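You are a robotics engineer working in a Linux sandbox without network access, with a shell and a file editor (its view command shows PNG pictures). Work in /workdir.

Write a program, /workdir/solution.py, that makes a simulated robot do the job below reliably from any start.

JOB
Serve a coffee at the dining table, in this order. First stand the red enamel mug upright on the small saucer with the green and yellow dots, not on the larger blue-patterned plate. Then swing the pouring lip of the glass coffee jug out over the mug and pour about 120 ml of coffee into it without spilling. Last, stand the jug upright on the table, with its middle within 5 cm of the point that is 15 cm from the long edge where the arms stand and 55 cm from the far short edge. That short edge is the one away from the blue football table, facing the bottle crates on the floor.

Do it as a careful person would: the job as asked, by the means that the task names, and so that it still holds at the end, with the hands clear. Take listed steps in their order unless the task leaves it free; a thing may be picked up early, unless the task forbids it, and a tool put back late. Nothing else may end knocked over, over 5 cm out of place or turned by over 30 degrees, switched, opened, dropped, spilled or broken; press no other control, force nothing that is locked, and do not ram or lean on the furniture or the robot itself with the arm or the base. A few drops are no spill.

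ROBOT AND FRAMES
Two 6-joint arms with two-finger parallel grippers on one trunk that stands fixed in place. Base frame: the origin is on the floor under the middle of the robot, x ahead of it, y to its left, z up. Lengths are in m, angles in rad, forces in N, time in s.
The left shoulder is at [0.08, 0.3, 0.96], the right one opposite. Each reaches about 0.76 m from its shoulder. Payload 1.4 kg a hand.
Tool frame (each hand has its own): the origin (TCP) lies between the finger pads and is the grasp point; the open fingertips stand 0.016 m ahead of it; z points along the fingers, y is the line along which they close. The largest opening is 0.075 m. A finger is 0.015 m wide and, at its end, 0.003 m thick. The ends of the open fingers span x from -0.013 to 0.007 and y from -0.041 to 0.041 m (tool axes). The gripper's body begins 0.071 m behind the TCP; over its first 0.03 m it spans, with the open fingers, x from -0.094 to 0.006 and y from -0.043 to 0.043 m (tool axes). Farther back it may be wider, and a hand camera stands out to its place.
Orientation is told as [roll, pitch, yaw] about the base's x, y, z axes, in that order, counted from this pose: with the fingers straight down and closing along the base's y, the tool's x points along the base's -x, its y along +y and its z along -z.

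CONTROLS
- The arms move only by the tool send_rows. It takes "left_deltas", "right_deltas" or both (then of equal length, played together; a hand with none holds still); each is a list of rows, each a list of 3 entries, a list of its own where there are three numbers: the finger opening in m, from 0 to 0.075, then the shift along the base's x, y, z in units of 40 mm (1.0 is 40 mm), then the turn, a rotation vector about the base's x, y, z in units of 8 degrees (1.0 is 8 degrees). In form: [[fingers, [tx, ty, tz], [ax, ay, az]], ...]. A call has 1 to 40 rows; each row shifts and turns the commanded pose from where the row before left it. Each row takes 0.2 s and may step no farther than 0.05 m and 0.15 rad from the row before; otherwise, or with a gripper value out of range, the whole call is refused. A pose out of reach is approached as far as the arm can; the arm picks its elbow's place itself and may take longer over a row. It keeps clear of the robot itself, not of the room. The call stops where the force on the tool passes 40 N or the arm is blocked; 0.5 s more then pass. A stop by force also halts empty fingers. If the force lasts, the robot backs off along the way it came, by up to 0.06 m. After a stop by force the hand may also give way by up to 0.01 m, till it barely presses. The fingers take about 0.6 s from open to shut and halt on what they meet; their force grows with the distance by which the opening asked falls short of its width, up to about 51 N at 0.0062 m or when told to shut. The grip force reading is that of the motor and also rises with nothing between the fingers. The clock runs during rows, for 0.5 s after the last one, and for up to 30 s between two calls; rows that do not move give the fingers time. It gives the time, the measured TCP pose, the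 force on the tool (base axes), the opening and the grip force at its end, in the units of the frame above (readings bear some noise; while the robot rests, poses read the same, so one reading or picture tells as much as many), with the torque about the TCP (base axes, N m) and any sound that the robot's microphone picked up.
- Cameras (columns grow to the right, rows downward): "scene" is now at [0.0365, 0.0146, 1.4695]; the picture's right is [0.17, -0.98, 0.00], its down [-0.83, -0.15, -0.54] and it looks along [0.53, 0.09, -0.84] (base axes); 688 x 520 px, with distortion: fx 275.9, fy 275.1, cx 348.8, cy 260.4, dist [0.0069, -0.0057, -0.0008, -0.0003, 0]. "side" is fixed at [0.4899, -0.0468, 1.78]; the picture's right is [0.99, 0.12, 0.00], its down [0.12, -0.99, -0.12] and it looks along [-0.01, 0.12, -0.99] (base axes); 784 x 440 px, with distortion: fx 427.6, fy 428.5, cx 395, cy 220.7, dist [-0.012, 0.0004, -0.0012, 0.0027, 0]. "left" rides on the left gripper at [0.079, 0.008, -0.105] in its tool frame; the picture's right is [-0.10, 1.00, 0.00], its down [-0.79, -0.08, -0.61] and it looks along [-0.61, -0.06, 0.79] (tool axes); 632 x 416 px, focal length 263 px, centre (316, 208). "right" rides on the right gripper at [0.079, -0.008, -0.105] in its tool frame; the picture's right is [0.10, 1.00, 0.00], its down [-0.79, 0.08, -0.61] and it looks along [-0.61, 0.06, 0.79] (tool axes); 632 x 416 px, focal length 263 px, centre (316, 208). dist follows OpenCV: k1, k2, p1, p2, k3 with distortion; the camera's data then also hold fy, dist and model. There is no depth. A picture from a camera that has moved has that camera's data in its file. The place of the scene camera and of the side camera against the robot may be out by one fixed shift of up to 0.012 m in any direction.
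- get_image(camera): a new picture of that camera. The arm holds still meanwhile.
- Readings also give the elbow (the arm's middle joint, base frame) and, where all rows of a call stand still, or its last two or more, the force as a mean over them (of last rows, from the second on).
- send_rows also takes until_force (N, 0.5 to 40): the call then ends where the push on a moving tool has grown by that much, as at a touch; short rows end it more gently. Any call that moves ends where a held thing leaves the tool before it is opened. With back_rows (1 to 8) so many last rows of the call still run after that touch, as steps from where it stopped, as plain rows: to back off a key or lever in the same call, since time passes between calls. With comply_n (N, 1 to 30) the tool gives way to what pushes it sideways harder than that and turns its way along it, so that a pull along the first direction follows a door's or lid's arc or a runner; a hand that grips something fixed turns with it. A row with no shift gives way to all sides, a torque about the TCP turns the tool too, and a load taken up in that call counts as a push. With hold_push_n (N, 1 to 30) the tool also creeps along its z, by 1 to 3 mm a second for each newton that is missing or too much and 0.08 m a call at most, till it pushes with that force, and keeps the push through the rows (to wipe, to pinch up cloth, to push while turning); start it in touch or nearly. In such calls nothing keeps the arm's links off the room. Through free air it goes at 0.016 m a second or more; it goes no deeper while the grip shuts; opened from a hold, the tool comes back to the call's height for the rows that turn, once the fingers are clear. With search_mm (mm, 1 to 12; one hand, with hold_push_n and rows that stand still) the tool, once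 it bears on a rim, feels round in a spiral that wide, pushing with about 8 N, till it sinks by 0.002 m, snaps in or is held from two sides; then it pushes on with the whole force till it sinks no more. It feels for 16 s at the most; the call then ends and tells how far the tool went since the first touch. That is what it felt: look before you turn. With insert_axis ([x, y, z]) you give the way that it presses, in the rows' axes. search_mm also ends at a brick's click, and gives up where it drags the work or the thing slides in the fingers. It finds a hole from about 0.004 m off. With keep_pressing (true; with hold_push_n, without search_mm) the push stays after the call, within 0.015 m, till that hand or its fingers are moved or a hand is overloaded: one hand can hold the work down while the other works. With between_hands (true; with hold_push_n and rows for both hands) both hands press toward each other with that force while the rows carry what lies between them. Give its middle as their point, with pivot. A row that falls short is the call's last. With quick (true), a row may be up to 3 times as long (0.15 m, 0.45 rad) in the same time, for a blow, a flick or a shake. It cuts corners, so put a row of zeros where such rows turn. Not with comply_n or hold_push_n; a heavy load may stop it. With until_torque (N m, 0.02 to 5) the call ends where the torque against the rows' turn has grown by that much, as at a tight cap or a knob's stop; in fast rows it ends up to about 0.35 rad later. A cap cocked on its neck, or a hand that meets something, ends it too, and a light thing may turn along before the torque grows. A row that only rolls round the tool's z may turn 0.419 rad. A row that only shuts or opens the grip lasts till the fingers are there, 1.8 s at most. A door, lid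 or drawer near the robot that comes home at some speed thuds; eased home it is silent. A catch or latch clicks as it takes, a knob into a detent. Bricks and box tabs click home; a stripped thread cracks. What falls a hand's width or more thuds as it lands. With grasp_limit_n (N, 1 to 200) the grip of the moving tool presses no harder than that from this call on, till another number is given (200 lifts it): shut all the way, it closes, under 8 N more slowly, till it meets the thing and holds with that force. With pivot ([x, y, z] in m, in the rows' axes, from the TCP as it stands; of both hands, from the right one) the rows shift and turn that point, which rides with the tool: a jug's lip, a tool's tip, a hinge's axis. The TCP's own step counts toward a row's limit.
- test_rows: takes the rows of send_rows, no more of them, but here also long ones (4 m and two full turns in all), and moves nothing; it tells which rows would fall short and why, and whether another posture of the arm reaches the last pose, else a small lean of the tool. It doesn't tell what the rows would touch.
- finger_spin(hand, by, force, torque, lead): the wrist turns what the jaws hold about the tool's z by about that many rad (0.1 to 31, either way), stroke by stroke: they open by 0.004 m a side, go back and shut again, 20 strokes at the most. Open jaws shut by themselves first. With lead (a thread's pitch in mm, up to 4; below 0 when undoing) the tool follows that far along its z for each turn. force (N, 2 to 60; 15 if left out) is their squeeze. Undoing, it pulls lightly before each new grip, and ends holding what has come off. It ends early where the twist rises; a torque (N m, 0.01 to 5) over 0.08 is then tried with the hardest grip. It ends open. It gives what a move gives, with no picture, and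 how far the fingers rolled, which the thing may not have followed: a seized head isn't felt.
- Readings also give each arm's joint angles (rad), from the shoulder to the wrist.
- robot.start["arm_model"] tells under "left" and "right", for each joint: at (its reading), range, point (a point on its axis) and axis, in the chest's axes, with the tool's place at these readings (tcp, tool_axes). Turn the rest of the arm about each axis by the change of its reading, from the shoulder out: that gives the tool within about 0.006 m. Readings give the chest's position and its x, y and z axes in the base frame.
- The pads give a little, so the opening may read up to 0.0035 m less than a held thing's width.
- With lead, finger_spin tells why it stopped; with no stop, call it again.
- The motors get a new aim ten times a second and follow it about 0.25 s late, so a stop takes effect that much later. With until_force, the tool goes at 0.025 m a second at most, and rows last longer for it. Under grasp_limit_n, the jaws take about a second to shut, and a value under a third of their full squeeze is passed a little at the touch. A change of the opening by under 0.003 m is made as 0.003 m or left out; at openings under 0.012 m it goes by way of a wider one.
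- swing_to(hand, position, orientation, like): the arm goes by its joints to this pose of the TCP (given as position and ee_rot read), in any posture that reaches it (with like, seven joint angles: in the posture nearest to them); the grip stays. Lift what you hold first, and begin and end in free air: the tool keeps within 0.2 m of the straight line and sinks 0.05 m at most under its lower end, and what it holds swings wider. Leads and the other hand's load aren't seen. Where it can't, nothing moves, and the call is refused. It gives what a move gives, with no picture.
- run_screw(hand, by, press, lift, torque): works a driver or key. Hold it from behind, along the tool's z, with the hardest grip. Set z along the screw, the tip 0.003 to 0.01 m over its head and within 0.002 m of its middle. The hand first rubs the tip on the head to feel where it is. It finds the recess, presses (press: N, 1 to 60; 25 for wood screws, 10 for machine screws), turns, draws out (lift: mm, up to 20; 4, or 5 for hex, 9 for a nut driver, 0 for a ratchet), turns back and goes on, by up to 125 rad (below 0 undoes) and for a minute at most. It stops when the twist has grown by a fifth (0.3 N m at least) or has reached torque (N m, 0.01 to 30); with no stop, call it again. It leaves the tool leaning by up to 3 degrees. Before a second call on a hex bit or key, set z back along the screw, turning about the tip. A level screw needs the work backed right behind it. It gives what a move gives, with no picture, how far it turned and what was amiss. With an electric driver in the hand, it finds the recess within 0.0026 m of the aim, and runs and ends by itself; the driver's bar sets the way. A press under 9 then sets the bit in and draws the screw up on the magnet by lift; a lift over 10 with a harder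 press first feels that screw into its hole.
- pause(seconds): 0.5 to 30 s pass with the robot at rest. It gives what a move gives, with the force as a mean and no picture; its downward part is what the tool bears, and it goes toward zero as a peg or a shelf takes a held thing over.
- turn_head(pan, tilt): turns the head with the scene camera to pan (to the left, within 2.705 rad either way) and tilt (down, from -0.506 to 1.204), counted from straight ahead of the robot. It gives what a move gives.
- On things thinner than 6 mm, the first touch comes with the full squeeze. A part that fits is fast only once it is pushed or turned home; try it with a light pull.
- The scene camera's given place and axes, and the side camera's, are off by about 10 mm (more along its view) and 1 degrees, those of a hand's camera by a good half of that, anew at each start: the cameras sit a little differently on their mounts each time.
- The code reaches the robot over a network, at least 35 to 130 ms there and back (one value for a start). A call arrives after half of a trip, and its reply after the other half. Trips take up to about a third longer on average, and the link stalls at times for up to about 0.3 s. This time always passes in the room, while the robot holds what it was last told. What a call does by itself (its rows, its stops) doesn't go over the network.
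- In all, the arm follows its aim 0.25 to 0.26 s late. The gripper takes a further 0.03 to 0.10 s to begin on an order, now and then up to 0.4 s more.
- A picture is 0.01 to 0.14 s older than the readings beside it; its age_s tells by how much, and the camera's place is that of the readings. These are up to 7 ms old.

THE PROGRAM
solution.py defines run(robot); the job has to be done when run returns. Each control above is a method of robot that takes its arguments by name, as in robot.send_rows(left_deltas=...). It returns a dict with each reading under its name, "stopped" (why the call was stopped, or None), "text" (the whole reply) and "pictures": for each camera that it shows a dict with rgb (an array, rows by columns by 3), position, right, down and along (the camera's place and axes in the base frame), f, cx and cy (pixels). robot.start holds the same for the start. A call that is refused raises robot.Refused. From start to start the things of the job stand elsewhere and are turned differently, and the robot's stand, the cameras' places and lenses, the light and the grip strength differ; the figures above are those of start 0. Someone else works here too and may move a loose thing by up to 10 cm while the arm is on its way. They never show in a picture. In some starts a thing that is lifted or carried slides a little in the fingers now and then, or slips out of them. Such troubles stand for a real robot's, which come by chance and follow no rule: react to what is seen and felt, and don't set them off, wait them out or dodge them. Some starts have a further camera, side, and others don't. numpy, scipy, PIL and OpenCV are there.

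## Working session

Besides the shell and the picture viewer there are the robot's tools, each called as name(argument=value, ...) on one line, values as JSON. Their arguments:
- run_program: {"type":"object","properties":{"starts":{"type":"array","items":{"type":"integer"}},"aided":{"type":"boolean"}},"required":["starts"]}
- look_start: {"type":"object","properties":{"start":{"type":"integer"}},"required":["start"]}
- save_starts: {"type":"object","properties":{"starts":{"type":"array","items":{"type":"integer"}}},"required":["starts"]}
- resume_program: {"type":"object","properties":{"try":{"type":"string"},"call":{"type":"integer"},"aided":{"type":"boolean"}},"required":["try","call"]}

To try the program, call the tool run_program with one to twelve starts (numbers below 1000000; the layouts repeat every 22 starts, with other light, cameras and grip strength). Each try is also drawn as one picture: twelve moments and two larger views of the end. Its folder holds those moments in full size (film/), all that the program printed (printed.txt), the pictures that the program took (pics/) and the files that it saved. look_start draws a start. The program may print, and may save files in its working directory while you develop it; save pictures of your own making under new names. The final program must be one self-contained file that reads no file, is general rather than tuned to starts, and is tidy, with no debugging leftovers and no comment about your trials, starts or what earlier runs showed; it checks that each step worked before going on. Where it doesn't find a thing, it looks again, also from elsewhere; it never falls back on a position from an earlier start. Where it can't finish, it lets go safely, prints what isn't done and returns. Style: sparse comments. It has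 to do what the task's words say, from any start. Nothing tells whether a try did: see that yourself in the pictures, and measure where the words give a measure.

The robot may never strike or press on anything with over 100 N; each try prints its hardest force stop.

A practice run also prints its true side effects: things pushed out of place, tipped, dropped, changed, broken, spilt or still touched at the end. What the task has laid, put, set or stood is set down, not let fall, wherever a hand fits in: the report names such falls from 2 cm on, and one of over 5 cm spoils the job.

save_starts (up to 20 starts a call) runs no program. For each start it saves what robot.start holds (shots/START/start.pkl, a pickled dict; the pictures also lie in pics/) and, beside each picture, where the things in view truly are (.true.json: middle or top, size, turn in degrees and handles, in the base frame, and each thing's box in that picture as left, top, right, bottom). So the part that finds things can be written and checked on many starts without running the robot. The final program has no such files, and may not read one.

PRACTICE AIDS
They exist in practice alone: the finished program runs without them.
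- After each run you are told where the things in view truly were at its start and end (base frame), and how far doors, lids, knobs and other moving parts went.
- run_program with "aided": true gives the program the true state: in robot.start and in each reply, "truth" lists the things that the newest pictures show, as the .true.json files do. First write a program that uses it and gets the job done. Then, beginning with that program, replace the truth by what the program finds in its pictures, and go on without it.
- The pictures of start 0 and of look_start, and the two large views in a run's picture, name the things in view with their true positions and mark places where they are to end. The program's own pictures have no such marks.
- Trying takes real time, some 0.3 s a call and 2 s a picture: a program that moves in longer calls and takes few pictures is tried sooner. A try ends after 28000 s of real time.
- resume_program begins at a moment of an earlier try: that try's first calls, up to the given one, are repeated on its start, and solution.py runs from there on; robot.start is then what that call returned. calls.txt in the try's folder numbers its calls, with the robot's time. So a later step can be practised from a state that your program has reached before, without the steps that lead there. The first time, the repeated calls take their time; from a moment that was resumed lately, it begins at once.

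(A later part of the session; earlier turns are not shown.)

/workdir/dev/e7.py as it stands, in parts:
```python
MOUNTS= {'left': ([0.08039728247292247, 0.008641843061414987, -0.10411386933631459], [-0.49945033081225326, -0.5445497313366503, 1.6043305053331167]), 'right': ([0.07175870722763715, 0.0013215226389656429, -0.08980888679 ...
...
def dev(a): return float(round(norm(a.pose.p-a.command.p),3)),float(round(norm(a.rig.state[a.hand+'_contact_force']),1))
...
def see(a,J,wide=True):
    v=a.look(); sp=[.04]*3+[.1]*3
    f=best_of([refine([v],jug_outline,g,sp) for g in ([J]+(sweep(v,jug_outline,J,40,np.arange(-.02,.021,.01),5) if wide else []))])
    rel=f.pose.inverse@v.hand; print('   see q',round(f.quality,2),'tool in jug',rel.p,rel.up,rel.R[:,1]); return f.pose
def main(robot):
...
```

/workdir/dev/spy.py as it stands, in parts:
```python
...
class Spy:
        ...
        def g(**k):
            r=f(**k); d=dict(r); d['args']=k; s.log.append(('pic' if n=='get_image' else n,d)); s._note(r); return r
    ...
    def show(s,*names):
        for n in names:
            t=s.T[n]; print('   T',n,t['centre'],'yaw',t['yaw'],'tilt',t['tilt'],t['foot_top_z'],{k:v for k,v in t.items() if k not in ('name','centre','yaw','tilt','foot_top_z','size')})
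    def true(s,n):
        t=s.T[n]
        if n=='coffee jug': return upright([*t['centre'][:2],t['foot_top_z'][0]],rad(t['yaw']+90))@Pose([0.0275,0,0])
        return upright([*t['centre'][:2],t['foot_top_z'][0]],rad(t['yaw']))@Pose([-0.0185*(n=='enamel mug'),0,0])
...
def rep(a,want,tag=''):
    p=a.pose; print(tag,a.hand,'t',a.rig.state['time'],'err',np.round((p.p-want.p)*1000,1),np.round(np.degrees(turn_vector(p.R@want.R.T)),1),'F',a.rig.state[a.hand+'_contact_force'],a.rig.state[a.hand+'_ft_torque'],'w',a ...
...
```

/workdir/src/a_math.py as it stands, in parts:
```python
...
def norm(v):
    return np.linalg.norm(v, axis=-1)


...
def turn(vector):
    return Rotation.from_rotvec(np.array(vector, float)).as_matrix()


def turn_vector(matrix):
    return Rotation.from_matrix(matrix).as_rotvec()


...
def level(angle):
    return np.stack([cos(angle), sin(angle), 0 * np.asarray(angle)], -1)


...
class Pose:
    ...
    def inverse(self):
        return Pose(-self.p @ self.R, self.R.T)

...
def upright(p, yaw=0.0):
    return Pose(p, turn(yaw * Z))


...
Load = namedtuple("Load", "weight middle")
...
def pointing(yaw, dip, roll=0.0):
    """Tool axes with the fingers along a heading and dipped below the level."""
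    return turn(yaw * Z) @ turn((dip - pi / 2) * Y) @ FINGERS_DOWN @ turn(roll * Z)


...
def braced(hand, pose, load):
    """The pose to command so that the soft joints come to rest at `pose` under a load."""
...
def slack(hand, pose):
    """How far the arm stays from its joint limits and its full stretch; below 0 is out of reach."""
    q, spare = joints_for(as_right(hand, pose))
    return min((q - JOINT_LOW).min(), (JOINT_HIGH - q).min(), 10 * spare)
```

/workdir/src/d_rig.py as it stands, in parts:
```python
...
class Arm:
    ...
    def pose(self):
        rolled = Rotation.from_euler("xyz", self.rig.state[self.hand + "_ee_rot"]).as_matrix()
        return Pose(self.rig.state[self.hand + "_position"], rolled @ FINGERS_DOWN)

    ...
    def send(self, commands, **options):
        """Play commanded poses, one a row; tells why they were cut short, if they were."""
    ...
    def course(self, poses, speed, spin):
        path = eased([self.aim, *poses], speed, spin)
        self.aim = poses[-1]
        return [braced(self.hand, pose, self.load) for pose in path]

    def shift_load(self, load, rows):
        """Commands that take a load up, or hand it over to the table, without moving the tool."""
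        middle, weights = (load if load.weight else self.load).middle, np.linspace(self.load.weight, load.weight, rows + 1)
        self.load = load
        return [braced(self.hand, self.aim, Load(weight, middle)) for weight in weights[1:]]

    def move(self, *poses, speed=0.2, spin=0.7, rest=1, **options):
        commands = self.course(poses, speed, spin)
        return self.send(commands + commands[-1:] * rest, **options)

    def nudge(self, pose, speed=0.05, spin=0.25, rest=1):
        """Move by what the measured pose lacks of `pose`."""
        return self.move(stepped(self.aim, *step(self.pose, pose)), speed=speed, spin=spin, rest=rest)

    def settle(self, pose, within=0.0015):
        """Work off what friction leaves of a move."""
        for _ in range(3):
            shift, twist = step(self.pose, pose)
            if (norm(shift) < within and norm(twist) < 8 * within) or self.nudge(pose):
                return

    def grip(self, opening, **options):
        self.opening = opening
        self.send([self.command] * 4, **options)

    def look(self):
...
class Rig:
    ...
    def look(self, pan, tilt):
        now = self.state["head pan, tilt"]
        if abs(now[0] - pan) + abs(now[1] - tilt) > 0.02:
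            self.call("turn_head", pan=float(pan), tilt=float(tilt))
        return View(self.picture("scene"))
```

```bash
cd /workdir; cat src/d_rig.py dev/spy.py dev/kinx.py dev/e7.py dev/lib.py
```

```text
# ---------------------------------------------------------------- the robot

def step(a, b):
    return b.p - a.p, turn_vector(b.R @ a.R.T)


def stepped(pose, shift, twist):
    return Pose(pose.p + shift, turn(twist) @ pose.R)


def eased(knots, speed, spin):
    """Poses 0.2 s apart along straight legs, easing in and out; speed in m/s, spin in rad/s."""
    legs = [step(a, b) for a, b in zip(knots, knots[1:])]
    times = np.cumsum([0] + [max(norm(shift) / speed, norm(twist) / spin, 1e-3) for shift, twist in legs])
    ramp = min(3, int(times[-1] / 0.4))
    count = int(np.ceil(times[-1] / 0.2)) + ramp
    pace = np.minimum(np.minimum(np.arange(1, count + 1), np.arange(count, 0, -1)), ramp + 1)
    path = []
    for t in times[-1] * np.cumsum(pace) / pace.sum():
        i = min(np.searchsorted(times, t), len(legs)) - 1
        part = (t - times[i]) / (times[i + 1] - times[i])
        path.append(stepped(knots[i], part * legs[i][0], part * legs[i][1]))
    return path


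class Arm:
    """One arm. It keeps track of the commanded pose, which leads the measured one under a load."""

    def __init__(self, rig, hand):
        self.rig, self.hand = rig, hand
        self.opening = float(np.clip(self.width, 0, OPEN))
        self.mount = camera_mount(hand)
        self.command = self.aim = self.pose
        self.load = NO_LOAD

    @property
    def pose(self):
        rolled = Rotation.from_euler("xyz", self.rig.state[self.hand + "_ee_rot"]).as_matrix()
        return Pose(self.rig.state[self.hand + "_position"], rolled @ FINGERS_DOWN)

    @property
    def width(self):
        return self.rig.state[self.hand + "_width"]

    def send(self, commands, **options):
        """Play commanded poses, one a row; tells why they were cut short, if they were."""
        rows = []
        for command in commands:
            shift, twist = step(self.command, command)
            parts = int(max(norm(shift) / 0.049, norm(twist) / 0.148)) + 1
            rows += [[self.opening, (shift / parts / 0.04).tolist(), (twist / parts / rad(8)).tolist()]] * parts
            self.command = command
        for i in range(0, len(rows), 40):
            reply = self.rig.call("send_rows", **{self.hand + "_deltas": rows[i:i + 40]}, **options)
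            cut = reply["stopped"] or next((key for key in reply if "out of reach" in key), None)
            if cut:
                self.command = self.aim = self.pose
                return cut
        return None

    def course(self, poses, speed, spin):
        path = eased([self.aim, *poses], speed, spin)
        self.aim = poses[-1]
        return [braced(self.hand, pose, self.load) for pose in path]

    def shift_load(self, load, rows):
        """Commands that take a load up, or hand it over to the table, without moving the tool."""
        middle, weights = (load if load.weight else self.load).middle, np.linspace(self.load.weight, load.weight, rows + 1)
        self.load = load
        return [braced(self.hand, self.aim, Load(weight, middle)) for weight in weights[1:]]

    def move(self, *poses, speed=0.2, spin=0.7, rest=1, **options):
        commands = self.course(poses, speed, spin)
        return self.send(commands + commands[-1:] * rest, **options)

    def nudge(self, pose, speed=0.05, spin=0.25, rest=1):
        """Move by what the measured pose lacks of `pose`."""
        return self.move(stepped(self.aim, *step(self.pose, pose)), speed=speed, spin=spin, rest=rest)

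    def settle(self, pose, within=0.0015):
        """Work off what friction leaves of a move."""
        for _ in range(3):
            shift, twist = step(self.pose, pose)
            if (norm(shift) < within and norm(twist) < 8 * within) or self.nudge(pose):
                return

    def grip(self, opening, **options):
        self.opening = opening
        self.send([self.command] * 4, **options)

    def look(self):
        view = View(self.rig.picture(self.hand))
        view.hand = view.pose @ camera_mount(self.hand).inverse
        view.pose = view.hand @ self.mount
        for solid in hand_solids(self.width):
            view.cover(view.hand(solid))
        return view


class Rig:
    def __init__(self, robot):
        self.robot, self.state = robot, dict(robot.start)
        self.left, self.right = Arm(self, "left"), Arm(self, "right")

    def call(self, control, **arguments):
        reply = getattr(self.robot, control)(**arguments)
        self.state.update(reply)
        return reply

    def picture(self, camera):
        return self.robot.get_image(camera=camera)["pictures"][camera]

    def look(self, pan, tilt):
        now = self.state["head pan, tilt"]
        if abs(now[0] - pan) + abs(now[1] - tilt) > 0.02:
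            self.call("turn_head", pan=float(pan), tilt=float(tilt))
        return View(self.picture("scene"))


import pickle as _pk
np.set_printoptions(precision=4,suppress=True,linewidth=200)
class Spy:
    def __init__(s,robot):
        s._r=robot; s.start=robot.start; s.Refused=robot.Refused; s.log=[('start',dict(robot.start))]; s.T={}; s._note(robot.start)
    def _note(s,r):
        for t in r.get('truth',[]) or []: s.T[t['name']]=t
    def __getattr__(s,n):
        f=getattr(s._r,n)
        def g(**k):
            r=f(**k); d=dict(r); d['args']=k; s.log.append(('pic' if n=='get_image' else n,d)); s._note(r); return r
        return g
    def save(s): _pk.dump(s.log,open('log.pkl','wb'))
    def show(s,*names):
        for n in names:
            t=s.T[n]; print('   T',n,t['centre'],'yaw',t['yaw'],'tilt',t['tilt'],t['foot_top_z'],{k:v for k,v in t.items() if k not in ('name','centre','yaw','tilt','foot_top_z','size')})
    def true(s,n):
        t=s.T[n]
        if n=='coffee jug': return upright([*t['centre'][:2],t['foot_top_z'][0]],rad(t['yaw']+90))@Pose([0.0275,0,0])
        return upright([*t['centre'][:2],t['foot_top_z'][0]],rad(t['yaw']))@Pose([-0.0185*(n=='enamel mug'),0,0])
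def gaze(h,P,yaw,el,dist,off=18):
    y,e=rad([yaw,el]); R=pointing(y,e+rad(off))
    return Pose(P-dist*(cos(e)*level(y)-sin(e)*Z)-R@camera_mount(h).p,R)
def rep(a,want,tag=''):
    p=a.pose; print(tag,a.hand,'t',a.rig.state['time'],'err',np.round((p.p-want.p)*1000,1),np.round(np.degrees(turn_vector(p.R@want.R.T)),1),'F',a.rig.state[a.hand+'_contact_force'],a.rig.state[a.hand+'_ft_torque'],'w',a.width,a.rig.state[a.hand+'_gripper_force'],'slack',round(slack(a.hand,want),2))
def run(robot):
    spy=Spy(robot)
    try: main(spy)
    finally: spy.save()

def fkq(hand,q):
    A=turn(q[0]*Z); p=np.array([0.06,-0.3,0.96])+A@[0.02,0,0]
    A=A@turn(q[1]*Y); p=p+A@[0,0,0.264]
    A=A@turn(q[2]*Y); p=p+A@[-0.06,0,0.245]
    A=A@turn(q[3]*Y); p=p+A@[0,0,0.074]
    A=A@turn((q[4]-pi/2)*X)@turn(q[5]*Z); p=p+A@[0.044,0,0.1663]
    return Pose(p,A)
def qof(a): q=a.rig.state[a.hand+'_joint angles']; return np.array(q[:2]+q[3:])
def jac(q,pt):
    P=fkq('right',q); loc=P.inverse(pt); J=[]
    for i in range(6):
        P2=fkq('right',q+1e-6*np.eye(6)[i]); J.append(np.r_[P2(loc)-pt,turn_vector(P2.R@P.R.T)]/1e-6)
    return np.array(J)
def tau(a):
    s=a.rig.state; return -jac(qof(a),a.pose.p)@np.r_[s[a.hand+'_contact_force'],s[a.hand+'_ft_torque']]
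def st(a,tag=''):
    s=a.rig.state; print(tag,'t',s['time'],a.pose.p,np.round(np.degrees(s[a.hand+'_ee_rot']),1),'q',qof(a),'tau',np.round(tau(a),2),'F',s[a.hand+'_contact_force'],'w',a.width,s['stopped'],[k for k in s if 'reach' in k])
KQ=np.array([80,80,80,12,12,12.])
def ikq(pose):
    p,R=pose.p,pose.R
    wrist = p - R @ [0.044, 0, 0.1663] - [0.06, -0.3, 0.96]
    swing = heading(wrist)
    out, across = level(swing), level(swing + pi / 2)
    pitch = np.arctan2(R[:, 2] @ out, R[2, 2]) % (2 * pi)
    bend = -np.arcsin(np.clip(R[:, 2] @ across, -1, 1))
    hinge = cos(pitch) * out - sin(pitch) * Z
    roll = np.arctan2(-R[:, 1] @ hinge, R[:, 0] @ hinge)
    r, h = wrist @ out - 0.02 - 0.074 * sin(pitch), wrist[2] - 0.074 * cos(pitch)
    upper, fore, span = 0.264, 0.2522, np.hypot(r, h)
    elbow = np.arccos(np.clip((span ** 2 - upper ** 2 - fore ** 2) / (2 * upper * fore), -1, 1))
    lift = np.arctan2(r, h) - np.arctan2(fore * sin(elbow), upper + fore * cos(elbow))
    return np.array([swing, lift, elbow + 0.24, pitch - lift - elbow - 0.24, bend + pi / 2, roll])
MOUNTS= {'left': ([0.08039728247292247, 0.008641843061414987, -0.10411386933631459], [-0.49945033081225326, -0.5445497313366503, 1.6043305053331167]), 'right': ([0.07175870722763715, 0.0013215226389656429, -0.08980888679357349], [-0.5408483823334969, -0.48747229072738574, 1.4115511835790515])}
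def pourpose(P,az,th,h=0.045,back=0.02):
    R=turn(az*Z)@turn(th*Y); lip=P+h*Z-back*level(az)
    return Pose(lip-R@[0.046,0,0.105],R)
def dev(a): return float(round(norm(a.pose.p-a.command.p),3)),float(round(norm(a.rig.state[a.hand+'_contact_force']),1))
def gripA(dip,psi): return Pose([-0.0805,0,0.0945],turn(dip*X)@pointing(-pi/2,0,-pi/2)@turn(-psi*Y))@Pose(-0.002*Z)
def see(a,J,wide=True):
    v=a.look(); sp=[.04]*3+[.1]*3
    f=best_of([refine([v],jug_outline,g,sp) for g in ([J]+(sweep(v,jug_outline,J,40,np.arange(-.02,.021,.01),5) if wide else []))])
    rel=f.pose.inverse@v.hand; print('   see q',round(f.quality,2),'tool in jug',rel.p,rel.up,rel.R[:,1]); return f.pose
def main(robot):
    rig=Rig(robot); L,Rt=rig.left,rig.right
    for a in (L,Rt): a.mount=Pose(MOUNTS[a.hand][0],turn(MOUNTS[a.hand][1]))
    L.look(); M,J=[robot.true(n) for n in ('enamel mug','coffee jug')]
    G=gripA(rad(12),rad(25)); g=J@G; print(G.p,G.up)
    Rt.opening=0.04
    print(Rt.move(Pose([0.46,-0.3,0.92],pointing(0.3,rad(35),-1.0)),g@Pose(-0.06*Z))); J=see(Rt,J)
    Rt.settle(J@G@Pose(-0.03*Z)); J=see(Rt,J)
    Rt.settle(J@G); rep(Rt,J@G,'at jug'); J=see(Rt,J); robot.show('coffee jug')
    Rt.grip(0); rep(Rt,g,'shut'); J=see(Rt,J); robot.show('coffee jug')
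    G=J.inverse@Rt.pose; g=Rt.pose
    load=Load(8.5,G.inverse(0.04*Z)); up=g+0.05*Z
    print(Rt.send(Rt.shift_load(load,5)+Rt.course([Rt.aim+0.05*Z],0.05,0.3))); rep(Rt,up,'up'); print(dev(Rt)); see(Rt,Rt.pose@G.inverse); robot.show('coffee jug')
    print('calls',len(robot.log)-1)
    az=rad(68); rim=M(0.0805*Z)
    a=pourpose(rim,az,0,0.11,0.1)@G; b=pourpose(rim,az,rad(30),0.065,0.03)@G
    print(Rt.move(a,b,speed=0.08,spin=0.25)); rep(Rt,b,'30'); print(dev(Rt)); Rt.settle(b,0.003); rep(Rt,b,'30'); print(dev(Rt)); see(Rt,Rt.pose@G.inverse); L.look(); robot.show('coffee jug','enamel mug')
    print('calls',len(robot.log)-1)
import sys,time,pickle,json,glob; sys.path.insert(0,'dev')
exec(open('src/a_math.py').read()+open('src/b_view.py').read()+open('src/c_things.py').read())
np.set_printoptions(precision=4,suppress=True,linewidth=200)
_s=open('dev/shape.py').read(); exec(_s[_s.index('def mug(m)'):_s.index('def bundle')])
JM=[0.0502,0.0863,0.1013,0.0072,0.0945,0.1019,0.025,0.0457,0.003,0.0559,0.0511,0.1011,0.0071]
MM=[0.0022,0.0397,0.0368,0.0376,0.002,0.0783,0.0394]
def mount_of(s,h): return fit_mount(h,[pickle.load(open(f'shots/{s}/start.pkl','rb'))['pictures'][h]]).pose
def truepose(t):
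    if t['name']=='coffee jug': return upright([*t['centre'][:2],t['foot_top_z'][0]],rad(t['yaw']+90))@Pose([0.0275,0,0])
    return upright([*t['centre'][:2],t['foot_top_z'][0]],rad(t['yaw']))@Pose([-0.0185*(t['name']=='enamel mug'),0,0])
def pics(run,cam=None):
    st={};T={};out=[]
    for n,d in pickle.load(open(run+'/log.pkl','rb')):
        for t in d.get('truth') or []: T[t['name']]=t
        if n=='pic':
            c=d['args']['camera']
            if cam in (None,c): out.append((c,d['pictures'][c],dict(st),dict(T)))
        else: st.update(d)
    return out
def hview(h,p,st,mount):
    v=View(p); v.hand=v.pose@camera_mount(h).inverse; v.pose=v.hand@mount
    for b in hand_solids(st[h+'_width']): v.cover(v.hand(b))
    return v
def overlay(v,items,k=2):
    im=cv2.resize(np.ascontiguousarray(v.rgb.clip(0,255).astype('u1')[:,:,::-1]),None,fx=k,fy=k,interpolation=cv2.INTER_CUBIC)
    for px,col in items:
        for q in px: cv2.circle(im,tuple(np.rint(((np.clip(q,-999,2000)+.5)*k-.5)*16).astype(int)),20,col,-1,cv2.LINE_AA,4)
    return np.ascontiguousarray(im[::-1,::-1])
```

```bash
cd /workdir; cat runs/017_start1/printed.txt | cut -c1-260; ls runs/017_start1 runs/017_start1/pics; cat dev/feas6.py; cat dev/logt.py
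```

```text
[-0.0813  0.0018  0.0949] [ 0.4226 -0.8865 -0.1884]
None
   see q 0.57 tool in jug [-0.1094  0.0476  0.0969] [ 0.4207 -0.8683 -0.2628] [ 0.0168  0.297  -0.9547]
   see q 0.6 tool in jug [-0.1065  0.0408  0.0974] [ 0.4389 -0.8783 -0.1898] [ 0.0576  0.2382 -0.9695]
at jug right t 33.3 err [-0.   0.6 -1.7] [-0.2 -0.1  0.3] F [-1.0, -0.5, 1.1] [0.0, -0.02, -0.02] w 0.0399 0.0 slack 0.13
   see q 0.49 tool in jug [-0.0827  0.0015  0.094 ] [ 0.431  -0.8841 -0.1805] [ 0.0087  0.2041 -0.9789]
   T coffee jug [0.558, -0.121, 0.812] yaw -1.0 tilt 0 [0.76, 0.865] {}
shut right t 35.1 err [-6.   6.9 13.4] [-2.1 -3.3 -0. ] F [0.0, -1.2, 0.9] [0.31, 0.08, -0.08] w 0.016 52.6 slack 0.17
   see q 0.49 tool in jug [-0.08    0.0009  0.0941] [ 0.4319 -0.8813 -0.1916] [ 0.0211  0.2223 -0.9748]
   T coffee jug [0.558, -0.121, 0.813] yaw 0.0 tilt 0 [0.76, 0.866] {}
right hand out of reach, approached as far as the arm can
up right t 37.0 err [  2.3   0.9 -44.4] [-0.4 -0.8  0.2] F [-1.1, -1.3, -9.5] [-0.24, -0.06, 0.01] w 0.016 53.4 slack 0.31
(0.0, 9.7)
   see q 0.49 tool in jug [-0.0795  0.0008  0.0942] [ 0.4306 -0.8819 -0.1917] [ 0.0245  0.2238 -0.9743]
   T coffee jug [0.559, -0.121, 0.814] yaw 0.0 tilt 1 [0.759, 0.869] {}
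calls 13
right hand out of reach, approached as far as the arm can
30 right t 38.0 err [  53.3 -113.   -89.6] [ 25.  -10.1  21.6] F [-1.2, -1.0, -9.7] [-0.31, -0.17, 0.02] w 0.016 53.0 slack 0.53
(0.0, 9.8)
30 right t 38.8 err [  56.9 -111.7  -81.1] [ 24.8 -11.3  21.7] F [-0.6, 0.0, -9.4] [-0.37, -0.07, -0.01] w 0.016 53.5 slack 0.53
(0.0, 9.4)
   see q 0.5 tool in jug [-0.0794  0.0008  0.0943] [ 0.4318 -0.8818 -0.1897] [ 0.0249  0.2219 -0.9747]
   T coffee jug [0.566, -0.12, 0.826] yaw 0.0 tilt 2 [0.77, 0.882] {}
   T enamel mug [0.568, 0.093, 0.807] yaw 42.0 tilt 0 [0.768, 0.846] {}
calls 17
runs/017_start1:
calls.txt
film
film.png
log.pkl
pics
printed.txt
solution.py

runs/017_start1/pics:
023_left.json
023_left.png
026_right.json
026_right.png
028_right.json
028_right.png
033_right.json
033_right.png
035_right.json
035_right.png
037_right.json
037_right.png
041_right.json
041_right.png
042_left.json
042_left.png
src=open('dev/feas5.py').read()
exec(src.split("for name,G in")[0])
def gripF(dip,b): return upright(0*Z,-b)@Pose([-0.048,0,0.09],pointing(-pi/2,dip))
ks=(4,5,9,1,2,0,11,19,20); half=(np.degrees(AZ)>10)&(np.degrees(AZ)<135)
TH=rad([30,48,66]); RJ=np.array([[turn(a*Z)@turn(t*Y) for t in TH] for a in AZ])
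for name,G in [(f'A- {d} {p}',gripA(rad(d),rad(p),-1)) for d in (5,12,20) for p in (20,30,40)]+[(f'F {d} {b}',gripF(rad(d),rad(b))) for d in (35,45) for b in (30,-35)]:
    s,d=table(G)
    print(name); print('  pour',*[f'{k}:{win((s[k]>.1)&(d[k]<.074)&half)} ({1000*np.where((s[k]>.1)&half,d[k],1).min():.0f})' for k in ks])
    s,d=stand(G,JS,9); print('  pick',*[f'{k}:{win((s[k]>.1)&(np.degrees(AZ)>-30))}' for k in (4,12,2,1,3,17,19,20)],'fail',((s>.1).sum(1)==0).sum(),end='')
    s,d=stand(G,GS,8); print('  put ',*[f'{k}:{win((s[k]>.1)&(np.degrees(AZ)>-30))}' for k in (0,1,4,2,19,20)],'fail',((s>.1).sum(1)==0).sum())
G=gripA(rad(12),rad(30),-1)
for k,az in ((4,78),(1,68),(0,63),(2,48),(20,45)):
    for th in (0,30,48,66):
        R=turn(rad(az)*Z)@turn(rad(th)*Y); J=Pose(SS[k]+max(0,50-th)*.0014*Z-0.02*level(rad(az))-R@[0.046,0,0.105],R); T=J@G
        s,d,q=vjudge(T.p,T.R,J([0.012,0,0.04])); print(k,th,np.round(s,2),np.round(d,3),q)
import pickle,sys,numpy as np
L=pickle.load(open(sys.argv[1]+'/log.pkl','rb'))
a=int(sys.argv[2]) if len(sys.argv)>2 else 0; b=int(sys.argv[3]) if len(sys.argv)>3 else len(L)
for i,(n,d) in list(enumerate(L))[a:b]:
    if n=='send_rows':
        for h in ('left','right'):
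            if h+'_deltas' in d['args']:
                r=d['args'][h+'_deltas']
                print(i,h,len(r),'sum',np.round(np.sum([x[1] for x in r],0)*40,1),np.round(np.sum([x[2] for x in r],0)*8,1),'->',d[h+'_position'],d[h+'_ee_rot'],d[h+'_contact_force'],d[h+'_joint angles'],'t',d['time'],d['stopped'])
        if len(sys.argv)>4: print(d['text'])
    else: print(i,n,d.get('args'))
```

View /workdir/start0/pics/000_scene.png

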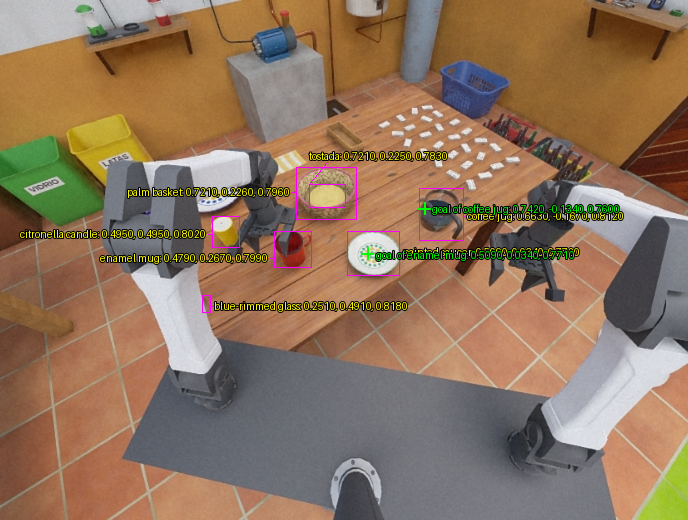

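```bash
cd /workdir; python3 - <<'E'
import re
s=open('src/d_rig.py').read()
s=s.replace("""                self.command = self.aim = self.pose
                return cut""","""                self.aim = self.pose
                self.command = self.aim if reply["stopped"] else braced(self.hand, self.aim, self.load)
                return cut""")
open('src/d_rig.py','w').write(s)
E
cat > /tmp/t.py <<'E'
exec(open('dev/lib.py').read())
def pourpose(P,az,th,h=0.045,back=0.02):
    R=turn(az*Z)@turn(th*Y); lip=P+h*Z-back*level(az)
    return Pose(lip-R@[0.046,0,0.105],R)
def gripA(dip,psi): return Pose([-0.0805,0,0.0945],turn(dip*X)@pointing(-pi/2,0,-pi/2)@turn(-psi*Y))@Pose(-0.002*Z)
J=upright([0.558,-0.0935,0.76],rad(89)); rim=np.array([0.554,0.081,0.848])
def ev(T,load):
    c=braced('right',T,load); return '%5.2f %5.2f %3.0f'%(slack('right',T),slack('right',c),1000*norm(c.p-T.p))
for dip in (12,16,20,24):
  for psi in (20,25,30):
    G=gripA(rad(dip),rad(psi)); load=Load(9,G.inverse(0.04*Z))
    print(dip,psi,'pick',ev(J@G,load),'|',ev(J@G+0.05*Z,load),'pour',*['|'+ev(pourpose(rim,rad(66),rad(th),h)@G,load) for th,h in ((20,.08),(45,.05),(65,.045))])
E
python3 /tmp/t.py
```

```text
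12 20 pick  0.19  0.00  86 |  0.37  0.18  88 pour | 0.60  0.55  58 | 0.50  0.42  54 | 0.41  0.31  56
12 25 pick  0.17 -0.01  86 |  0.35  0.17  89 pour | 0.62  0.62  63 | 0.48  0.47  56 | 0.43  0.39  56
12 30 pick  0.16 -0.02  86 |  0.34  0.16  89 pour | 0.59  0.60  68 | 0.47  0.46  59 | 0.42  0.40  57
16 20 pick  0.32  0.14  87 |  0.51  0.33  89 pour | 0.62  0.56  58 | 0.51  0.42  54 | 0.18  0.16  56
16 25 pick  0.30  0.12  87 |  0.49  0.31  90 pour | 0.71  0.66  63 | 0.60  0.52  56 | 0.22  0.20  56
16 30 pick  0.29  0.11  87 |  0.48  0.30  90 pour | 0.68  0.68  68 | 0.57  0.56  58 | 0.25  0.22  56
20 20 pick  0.46  0.28  87 |  0.59  0.47  90 pour | 0.64  0.58  59 | 0.52  0.43  54 |-0.04 -0.04  55
20 25 pick  0.43  0.26  88 |  0.58  0.45  91 pour | 0.74  0.68  63 | 0.61  0.52  55 | 0.01  0.01  55
20 30 pick  0.42  0.24  88 |  0.57  0.44  90 pour | 0.76  0.76  68 | 0.67  0.62  57 | 0.06  0.05  55
24 20 pick  0.59  0.42  88 |  0.61  0.62  90 pour | 0.67  0.61  59 | 0.50  0.45  53 |-0.26 -0.26  52
24 25 pick  0.57  0.40  88 |  0.60  0.59  91 pour | 0.76  0.70  63 | 0.61  0.54  54 |-0.18 -0.19  53
24 30 pick  0.55  0.38  88 |  0.59  0.58  90 pour | 0.83  0.81  67 | 0.71  0.64  56 |-0.13 -0.13  53
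```

```bash
cd /workdir; python3 - <<'E'
s=open('dev/e7.py').read()
head=s[:s.index('def main')]
open('dev/e8.py','w').write(head+'''def main(robot):
    rig=Rig(robot); L,Rt=rig.left,rig.right
    for a in (L,Rt): a.mount=Pose(MOUNTS[a.hand][0],turn(MOUNTS[a.hand][1]))
    L.look(); M,J=[robot.true(n) for n in ('enamel mug','coffee jug')]
    G=gripA(rad(17),rad(25)); g=J@G; print(G.p,G.up)
    Rt.opening=0.04
    print(Rt.move(Pose([0.46,-0.3,0.92],pointing(0.3,rad(35),-1.0)),g@Pose(-0.06*Z))); J=see(Rt,J)
    Rt.settle(J@G@Pose(-0.03*Z)); J=see(Rt,J)
    Rt.settle(J@G); rep(Rt,J@G,'at jug'); J=see(Rt,J); robot.show('coffee jug')
    Rt.grip(0); rep(Rt,g,'shut'); J=see(Rt,J); robot.show('coffee jug')
    G=J.inverse@Rt.pose; g=Rt.pose
    load=Load(8.5,G.inverse(0.04*Z)); up=g+0.06*Z
    az=rad(68); rim=M(0.0805*Z)
    a=pourpose(rim,az,0,0.11,0.1)@G; b=pourpose(rim,az,rad(25),0.075,0.04)@G
    c=Rt.shift_load(load,4)+Rt.course([Rt.aim+0.06*Z,a,b],0.08,0.25); print(len(c))
    print(Rt.send(c+c[-1:])); rep(Rt,b,'25'); print(dev(Rt)); Rt.settle(b,0.003); rep(Rt,b,'25'); print(dev(Rt)); Jn=see(Rt,Rt.pose@G.inverse); L.look(); robot.show('coffee jug','enamel mug')
    G=Jn.inverse@Rt.pose
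    print('calls',len(robot.log)-1); print('G',G.p.tolist(),turn_vector(G.R).tolist(),'aim',Rt.aim.p.tolist(),turn_vector(Rt.aim.R).tolist())
    for th in (40,44,48,50,52,54,56,58,60,62):
        b=pourpose(rim,az,rad(th),0.045+max(0,50-th)*.001,0.02)@G
        print(Rt.nudge(b,speed=0.04,spin=0.1,rest=3)); rep(Rt,b,str(th)); L.look(); robot.show('coffee jug','enamel mug'); print(robot.log[-2][1]['text'][-300:] if 'sound' in robot.log[-2][1]['text'] else '')
    b=pourpose(rim,az,rad(25),0.075,0.04)@G; print(Rt.nudge(b,speed=0.06,spin=0.4,rest=3)); L.look()
''')
E
./mk e8
```

```text
(no output)
```

resume_program(try="007_start1", call=17, aided=true)

```text
start 1: the program ran to its end; ended at 69 s after 38 calls; force stops 0; side effects: spilled 7 ml or g; coffee maker jug is still touched; something was spilt; picture: runs/018_start1/film.png
truly, at the start (base frame, m): enamel mug middle [0.534, 0.272, 0.799], turned 64.0 degrees; painted saucer middle [0.551, 0.085, 0.772], turned -96.0 degrees; coffee jug middle [0.558, -0.121, 0.812], turned -1.0 degrees; dining table top [0.9, -0.05, 0.76], turned 0.0 degrees; four-six domino middle [0.623, -0.425, 0.765], turned 146.0 degrees; blank-one domino middle [0.628, -0.506, 0.765], turned -111.0 degrees; six-six domino middle [0.702, -0.414, 0.765], turned -169.0 degrees; one-three domino middle [0.71, -0.498, 0.765], turned 95.0 degrees; green chilli sauce bottle middle [0.781, 0.28, 0.837], turned -90.0 degrees; one-two domino middle [0.636, -0.586, 0.765], turned 72.0 degrees; blank-two domino middle [0.785, -0.418, 0.765], turned 143.0 degrees; blue-rimmed glass middle [0.725, 0.57, 0.818], turned 10.0 degrees; two-five domino middle [0.713, -0.583, 0.765], turned 116.0 degrees
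truly, at the end (base frame, m): enamel mug middle [0.568, 0.096, 0.807], turned 40.0 degrees; painted saucer middle [0.551, 0.085, 0.772], turned -96.0 degrees; coffee jug middle [0.518, -0.024, 0.889], turned -22.0 degrees; dining table top [0.9, -0.05, 0.76], turned 0.0 degrees; palm basket middle [0.781, 0.05, 0.796], turned 0.0 degrees; tostada middle [0.781, 0.05, 0.783], turned 180.0 degrees; tostada middle [0.781, 0.05, 0.779], turned 0.0 degrees; tostada middle [0.781, 0.05, 0.775], turned 36.0 degrees; tostada middle [0.781, 0.05, 0.771], turned -144.0 degrees; tostada middle [0.781, 0.05, 0.767], turned 144.0 degrees; green chilli sauce bottle middle [0.781, 0.28, 0.837], turned -90.0 degrees; four-six domino middle [0.623, -0.425, 0.765], turned 146.0 degrees; six-six domino middle [0.702, -0.414, 0.765], turned -169.0 degrees
 0.807] yaw 42.0 tilt 0 [0.768, 0.846] {}

None
44 right t 50.5 err [ 0.  -1.2 -0.6] [-0.1  0.4 -0.3] F [-4.1, -5.0, -5.4] [-0.05, 0.01, 0.02] w 0.0166 52.7 slack 0.62
   T coffee jug [0.521, -0.029, 0.896] yaw -23.0 tilt 43 [0.795, 0.998] {}
   T enamel mug [0.568, 0.093, 0.807] yaw 42.0 tilt 0 [0.768, 0.846] {}

None
48 right t 52.8 err [-0.7  0.8 -0.3] [ 0.  -0.2  0. ] F [-3.6, -5.3, -6.7] [-0.01, 0.04, 0.04] w 0.0166 53.2 slack 0.6
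   T coffee jug [0.522, -0.026, 0.899] yaw -23.0 tilt 47 [0.796, 1.002] {}
   T enamel mug [0.568, 0.093, 0.807] yaw 42.0 tilt 0 [0.768, 0.846] {}

None
50 right t 54.5 err [-0.7 -0.2  0.6] [0.  0.2 0. ] F [-3.1, -6.2, -6.5] [0.04, 0.01, 0.02] w 0.0166 53.2 slack 0.6
   T coffee jug [0.522, -0.026, 0.901] yaw -23.0 tilt 49 [0.797, 1.004] {}
   T enamel mug [0.568, 0.093, 0.807] yaw 42.0 tilt 0 [0.768, 0.846] {}

None
52 right t 56.1 err [-0.4 -0.5  0. ] [-0.4  0.3  0.2] F [-4.1, -5.5, -5.7] [-0.04, 0.03, 0.03] w 0.0166 52.9 slack 0.59
   T coffee jug [0.522, -0.027, 0.903] yaw -23.0 tilt 51 [0.799, 1.007] {}
   T enamel mug [0.568, 0.093, 0.807] yaw 42.0 tilt 0 [0.768, 0.846] {}

None
54 right t 57.9 err [-1.2 -1.2 -0.3] [-0.5  0.2 -0.1] F [-3.3, -4.3, -6.0] [-0.06, 0.06, 0.03] w 0.0166 53.1 slack 0.58
   T coffee jug [0.522, -0.027, 0.906] yaw -24.0 tilt 53 [0.801, 1.01] {}
   T enamel mug [0.568, 0.093, 0.807] yaw 42.0 tilt 0 [0.768, 0.846] {}

None
56 right t 59.6 err [-0.4 -1.7 -0.3] [-0.4  0.2 -0.1] F [-2.4, -6.3, -6.5] [-0.06, 0.03, 0.03] w 0.0166 53.2 slack 0.58
   T coffee jug [0.523, -0.026, 0.908] yaw -24.0 tilt 55 [0.804, 1.013] {}
   T enamel mug [0.568, 0.093, 0.807] yaw 42.0 tilt 0 [0.768, 0.846] {}

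None
58 right t 61.2 err [ 0.7 -0.6 -0.9] [-0.5  0.4 -0.1] F [-3.3, -7.5, -7.0] [-0.01, -0.04, 0.15] w 0.0166 52.5 slack 0.54
   T coffee jug [0.524, -0.025, 0.911] yaw -24.0 tilt 57 [0.806, 1.016] {}
   T enamel mug [0.568, 0.093, 0.807] yaw 42.0 tilt 0 [0.768, 0.846] {}

None
60 right t 63.0 err [-0.  -2.2 -0.1] [-0.6  0.2 -0.1] F [-4.3, -8.0, -7.1] [-0.01, -0.04, 0.15] w 0.0166 53.5 slack 0.47
   T coffee jug [0.524, -0.025, 0.915] yaw -24.0 tilt 59 [0.81, 1.019] {}
   T enamel mug [0.568, 0.093, 0.807] yaw 42.0 tilt 0 [0.768, 0.846] {}

None
62 right t 64.7 err [ 0.1 -2.5 -0.4] [-0.3  0.1 -0.1] F [-4.6, -9.7, -7.4] [-0.04, -0.05, 0.16] w 0.0166 53.1 slack 0.39
   T coffee jug [0.525, -0.024, 0.917] yaw -24.0 tilt 61 [0.812, 1.022] {}
   T enamel mug [0.568, 0.093, 0.807] yaw 42.0 tilt 0 [0.768, 0.846] {}

None
```

```bash
cd /workdir; head -32 runs/018_start1/printed.txt | cut -c1-250; ls runs/018_start1/pics/*.png; cat dev/mont.py; python3 dev/mont.py 'runs/018_start1/pics/*left.png' : 4
```

```text
[-0.0813  0.0017  0.095 ] [ 0.4226 -0.8667 -0.265 ]
None
   see q 0.44 tool in jug [-0.1098  0.0515  0.1017] [ 0.4248 -0.8498 -0.312 ] [ 0.0293  0.3574 -0.9335]
   see q 0.52 tool in jug [-0.0961  0.0261  0.101 ] [ 0.4354 -0.8596 -0.2675] [ 0.0212  0.3069 -0.9515]
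at jug right t 33.9 err [-0.3  0.3 -3.4] [-0.4  0.7  0.2] F [-1.8, -1.1, 0.8] [0.03, -0.02, 0.03] w 0.0399 0.1 slack 0.26
   see q 0.51 tool in jug [-0.0852  0.003   0.0912] [ 0.4303 -0.8657 -0.2558] [ 0.0266  0.2954 -0.955 ]
   T coffee jug [0.558, -0.121, 0.812] yaw -1.0 tilt 0 [0.76, 0.865] {}
shut right t 35.7 err [-6.2  4.4 12.2] [-1.8 -3.8 -0.4] F [-0.7, -0.9, 0.4] [0.27, 0.03, 0.06] w 0.017 53.2 slack 0.34
   see q 0.45 tool in jug [-0.0852  0.0038  0.0943] [ 0.4261 -0.8742 -0.2327] [ 0.0398  0.2751 -0.9606]
   T coffee jug [0.558, -0.121, 0.813] yaw 0.0 tilt 0 [0.76, 0.865] {}
28
None
25 right t 42.3 err [ 1.1 -2.2 13. ] [ 2.3 -1.8 -0.3] F [-2.8, -4.6, -6.0] [-0.22, 0.09, 0.05] w 0.0166 53.2 slack 0.64
(0.046, 8.1)
25 right t 43.7 err [-1.   0.5  0.9] [-0.7  0.2 -0.1] F [-0.2, -0.7, -6.0] [-0.22, 0.11, -0.03] w 0.0166 52.8 slack 0.64
(0.044, 6.0)
   see q 0.47 tool in jug [-0.0816  0.0011  0.0941] [ 0.4277 -0.8678 -0.253 ] [ 0.0699  0.3108 -0.9479]
   T coffee jug [0.509, -0.047, 0.893] yaw -21.0 tilt 26 [0.805, 0.98] {}
   T enamel mug [0.568, 0.093, 0.807] yaw 42.0 tilt 0 [0.768, 0.846] {}
calls 16
G [-0.08183298407133427, -0.00011149027584600457, 0.09417402607195247] [-0.28324777747279256, 2.1979289452598514, -1.6189544749959222] aim [0.4892830844670864, -0.0677723982987841, 0.9563533619671898] [-1.7556982496475424, 1.3845026821663906, -1.1934
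None
40 right t 48.1 err [ 1.7 -0.5  0.5] [0.3 0.1 0.2] F [-3.5, -4.5, -6.0] [-0.06, 0.03, 0.04] w 0.0166 53.1 slack 0.63
   T coffee jug [0.523, -0.028, 0.895] yaw -23.0 tilt 39 [0.796, 0.995] {}
   T enamel mug [0.568, 0.093, 0.807] yaw 42.0 tilt 0 [0.768, 0.846] {}

None
44 right t 50.5 err [ 0.  -1.2 -0.6] [-0.1  0.4 -0.3] F [-4.1, -5.0, -5.4] [-0.05, 0.01, 0.02] w 0.0166 52.7 slack 0.62
   T coffee jug [0.521, -0.029, 0.896] yaw -23.0 tilt 43 [0.795, 0.998] {}
   T enamel mug [0.568, 0.093, 0.807] yaw 42.0 tilt 0 [0.768, 0.846] {}

None
runs/018_start1/pics/023_left.png
runs/018_start1/pics/026_right.png
runs/018_start1/pics/029_right.png
runs/018_start1/pics/034_right.png
runs/018_start1/pics/036_right.png
runs/018_start1/pics/040_right.png
runs/018_start1/pics/041_left.png
runs/018_start1/pics/044_left.png
runs/018_start1/pics/046_left.png
runs/018_start1/pics/048_left.png
runs/018_start1/pics/051_left.png
runs/018_start1/pics/053_left.png
runs/018_start1/pics/055_left.png
runs/018_start1/pics/058_left.png
runs/018_start1/pics/060_left.png
runs/018_start1/pics/062_left.png
runs/018_start1/pics/065_left.png
runs/018_start1/pics/067_left.png
import cv2,glob,numpy as np,sys,os
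def mont(files,out='v/a.png',cols=3,k=1.0):
    ims=[]
    for f in files:
        im=cv2.imread(f)
        if f.endswith(('left.png','right.png')): im=np.ascontiguousarray(im[::-1,::-1])
        im=cv2.resize(im,(int(632*k),int(416*k)),interpolation=cv2.INTER_AREA); cv2.putText(im,os.path.basename(f)[:-4],(4,18),0,.6,(0,255,255),2); ims.append(im)
    while len(ims)%cols: ims.append(ims[0]*0)
    cv2.imwrite(out,np.vstack([np.hstack(ims[i:i+cols]) for i in range(0,len(ims),cols)]))
if __name__=='__main__':
    f=sorted(x for x in glob.glob(sys.argv[1]) if '/000_' not in x)
    f=eval('f['+sys.argv[2]+']') if len(sys.argv)>2 else f
    cols=int(sys.argv[3]) if len(sys.argv)>3 else 4
    mont(f,cols=cols,k=min(1,1600/cols/632))
```

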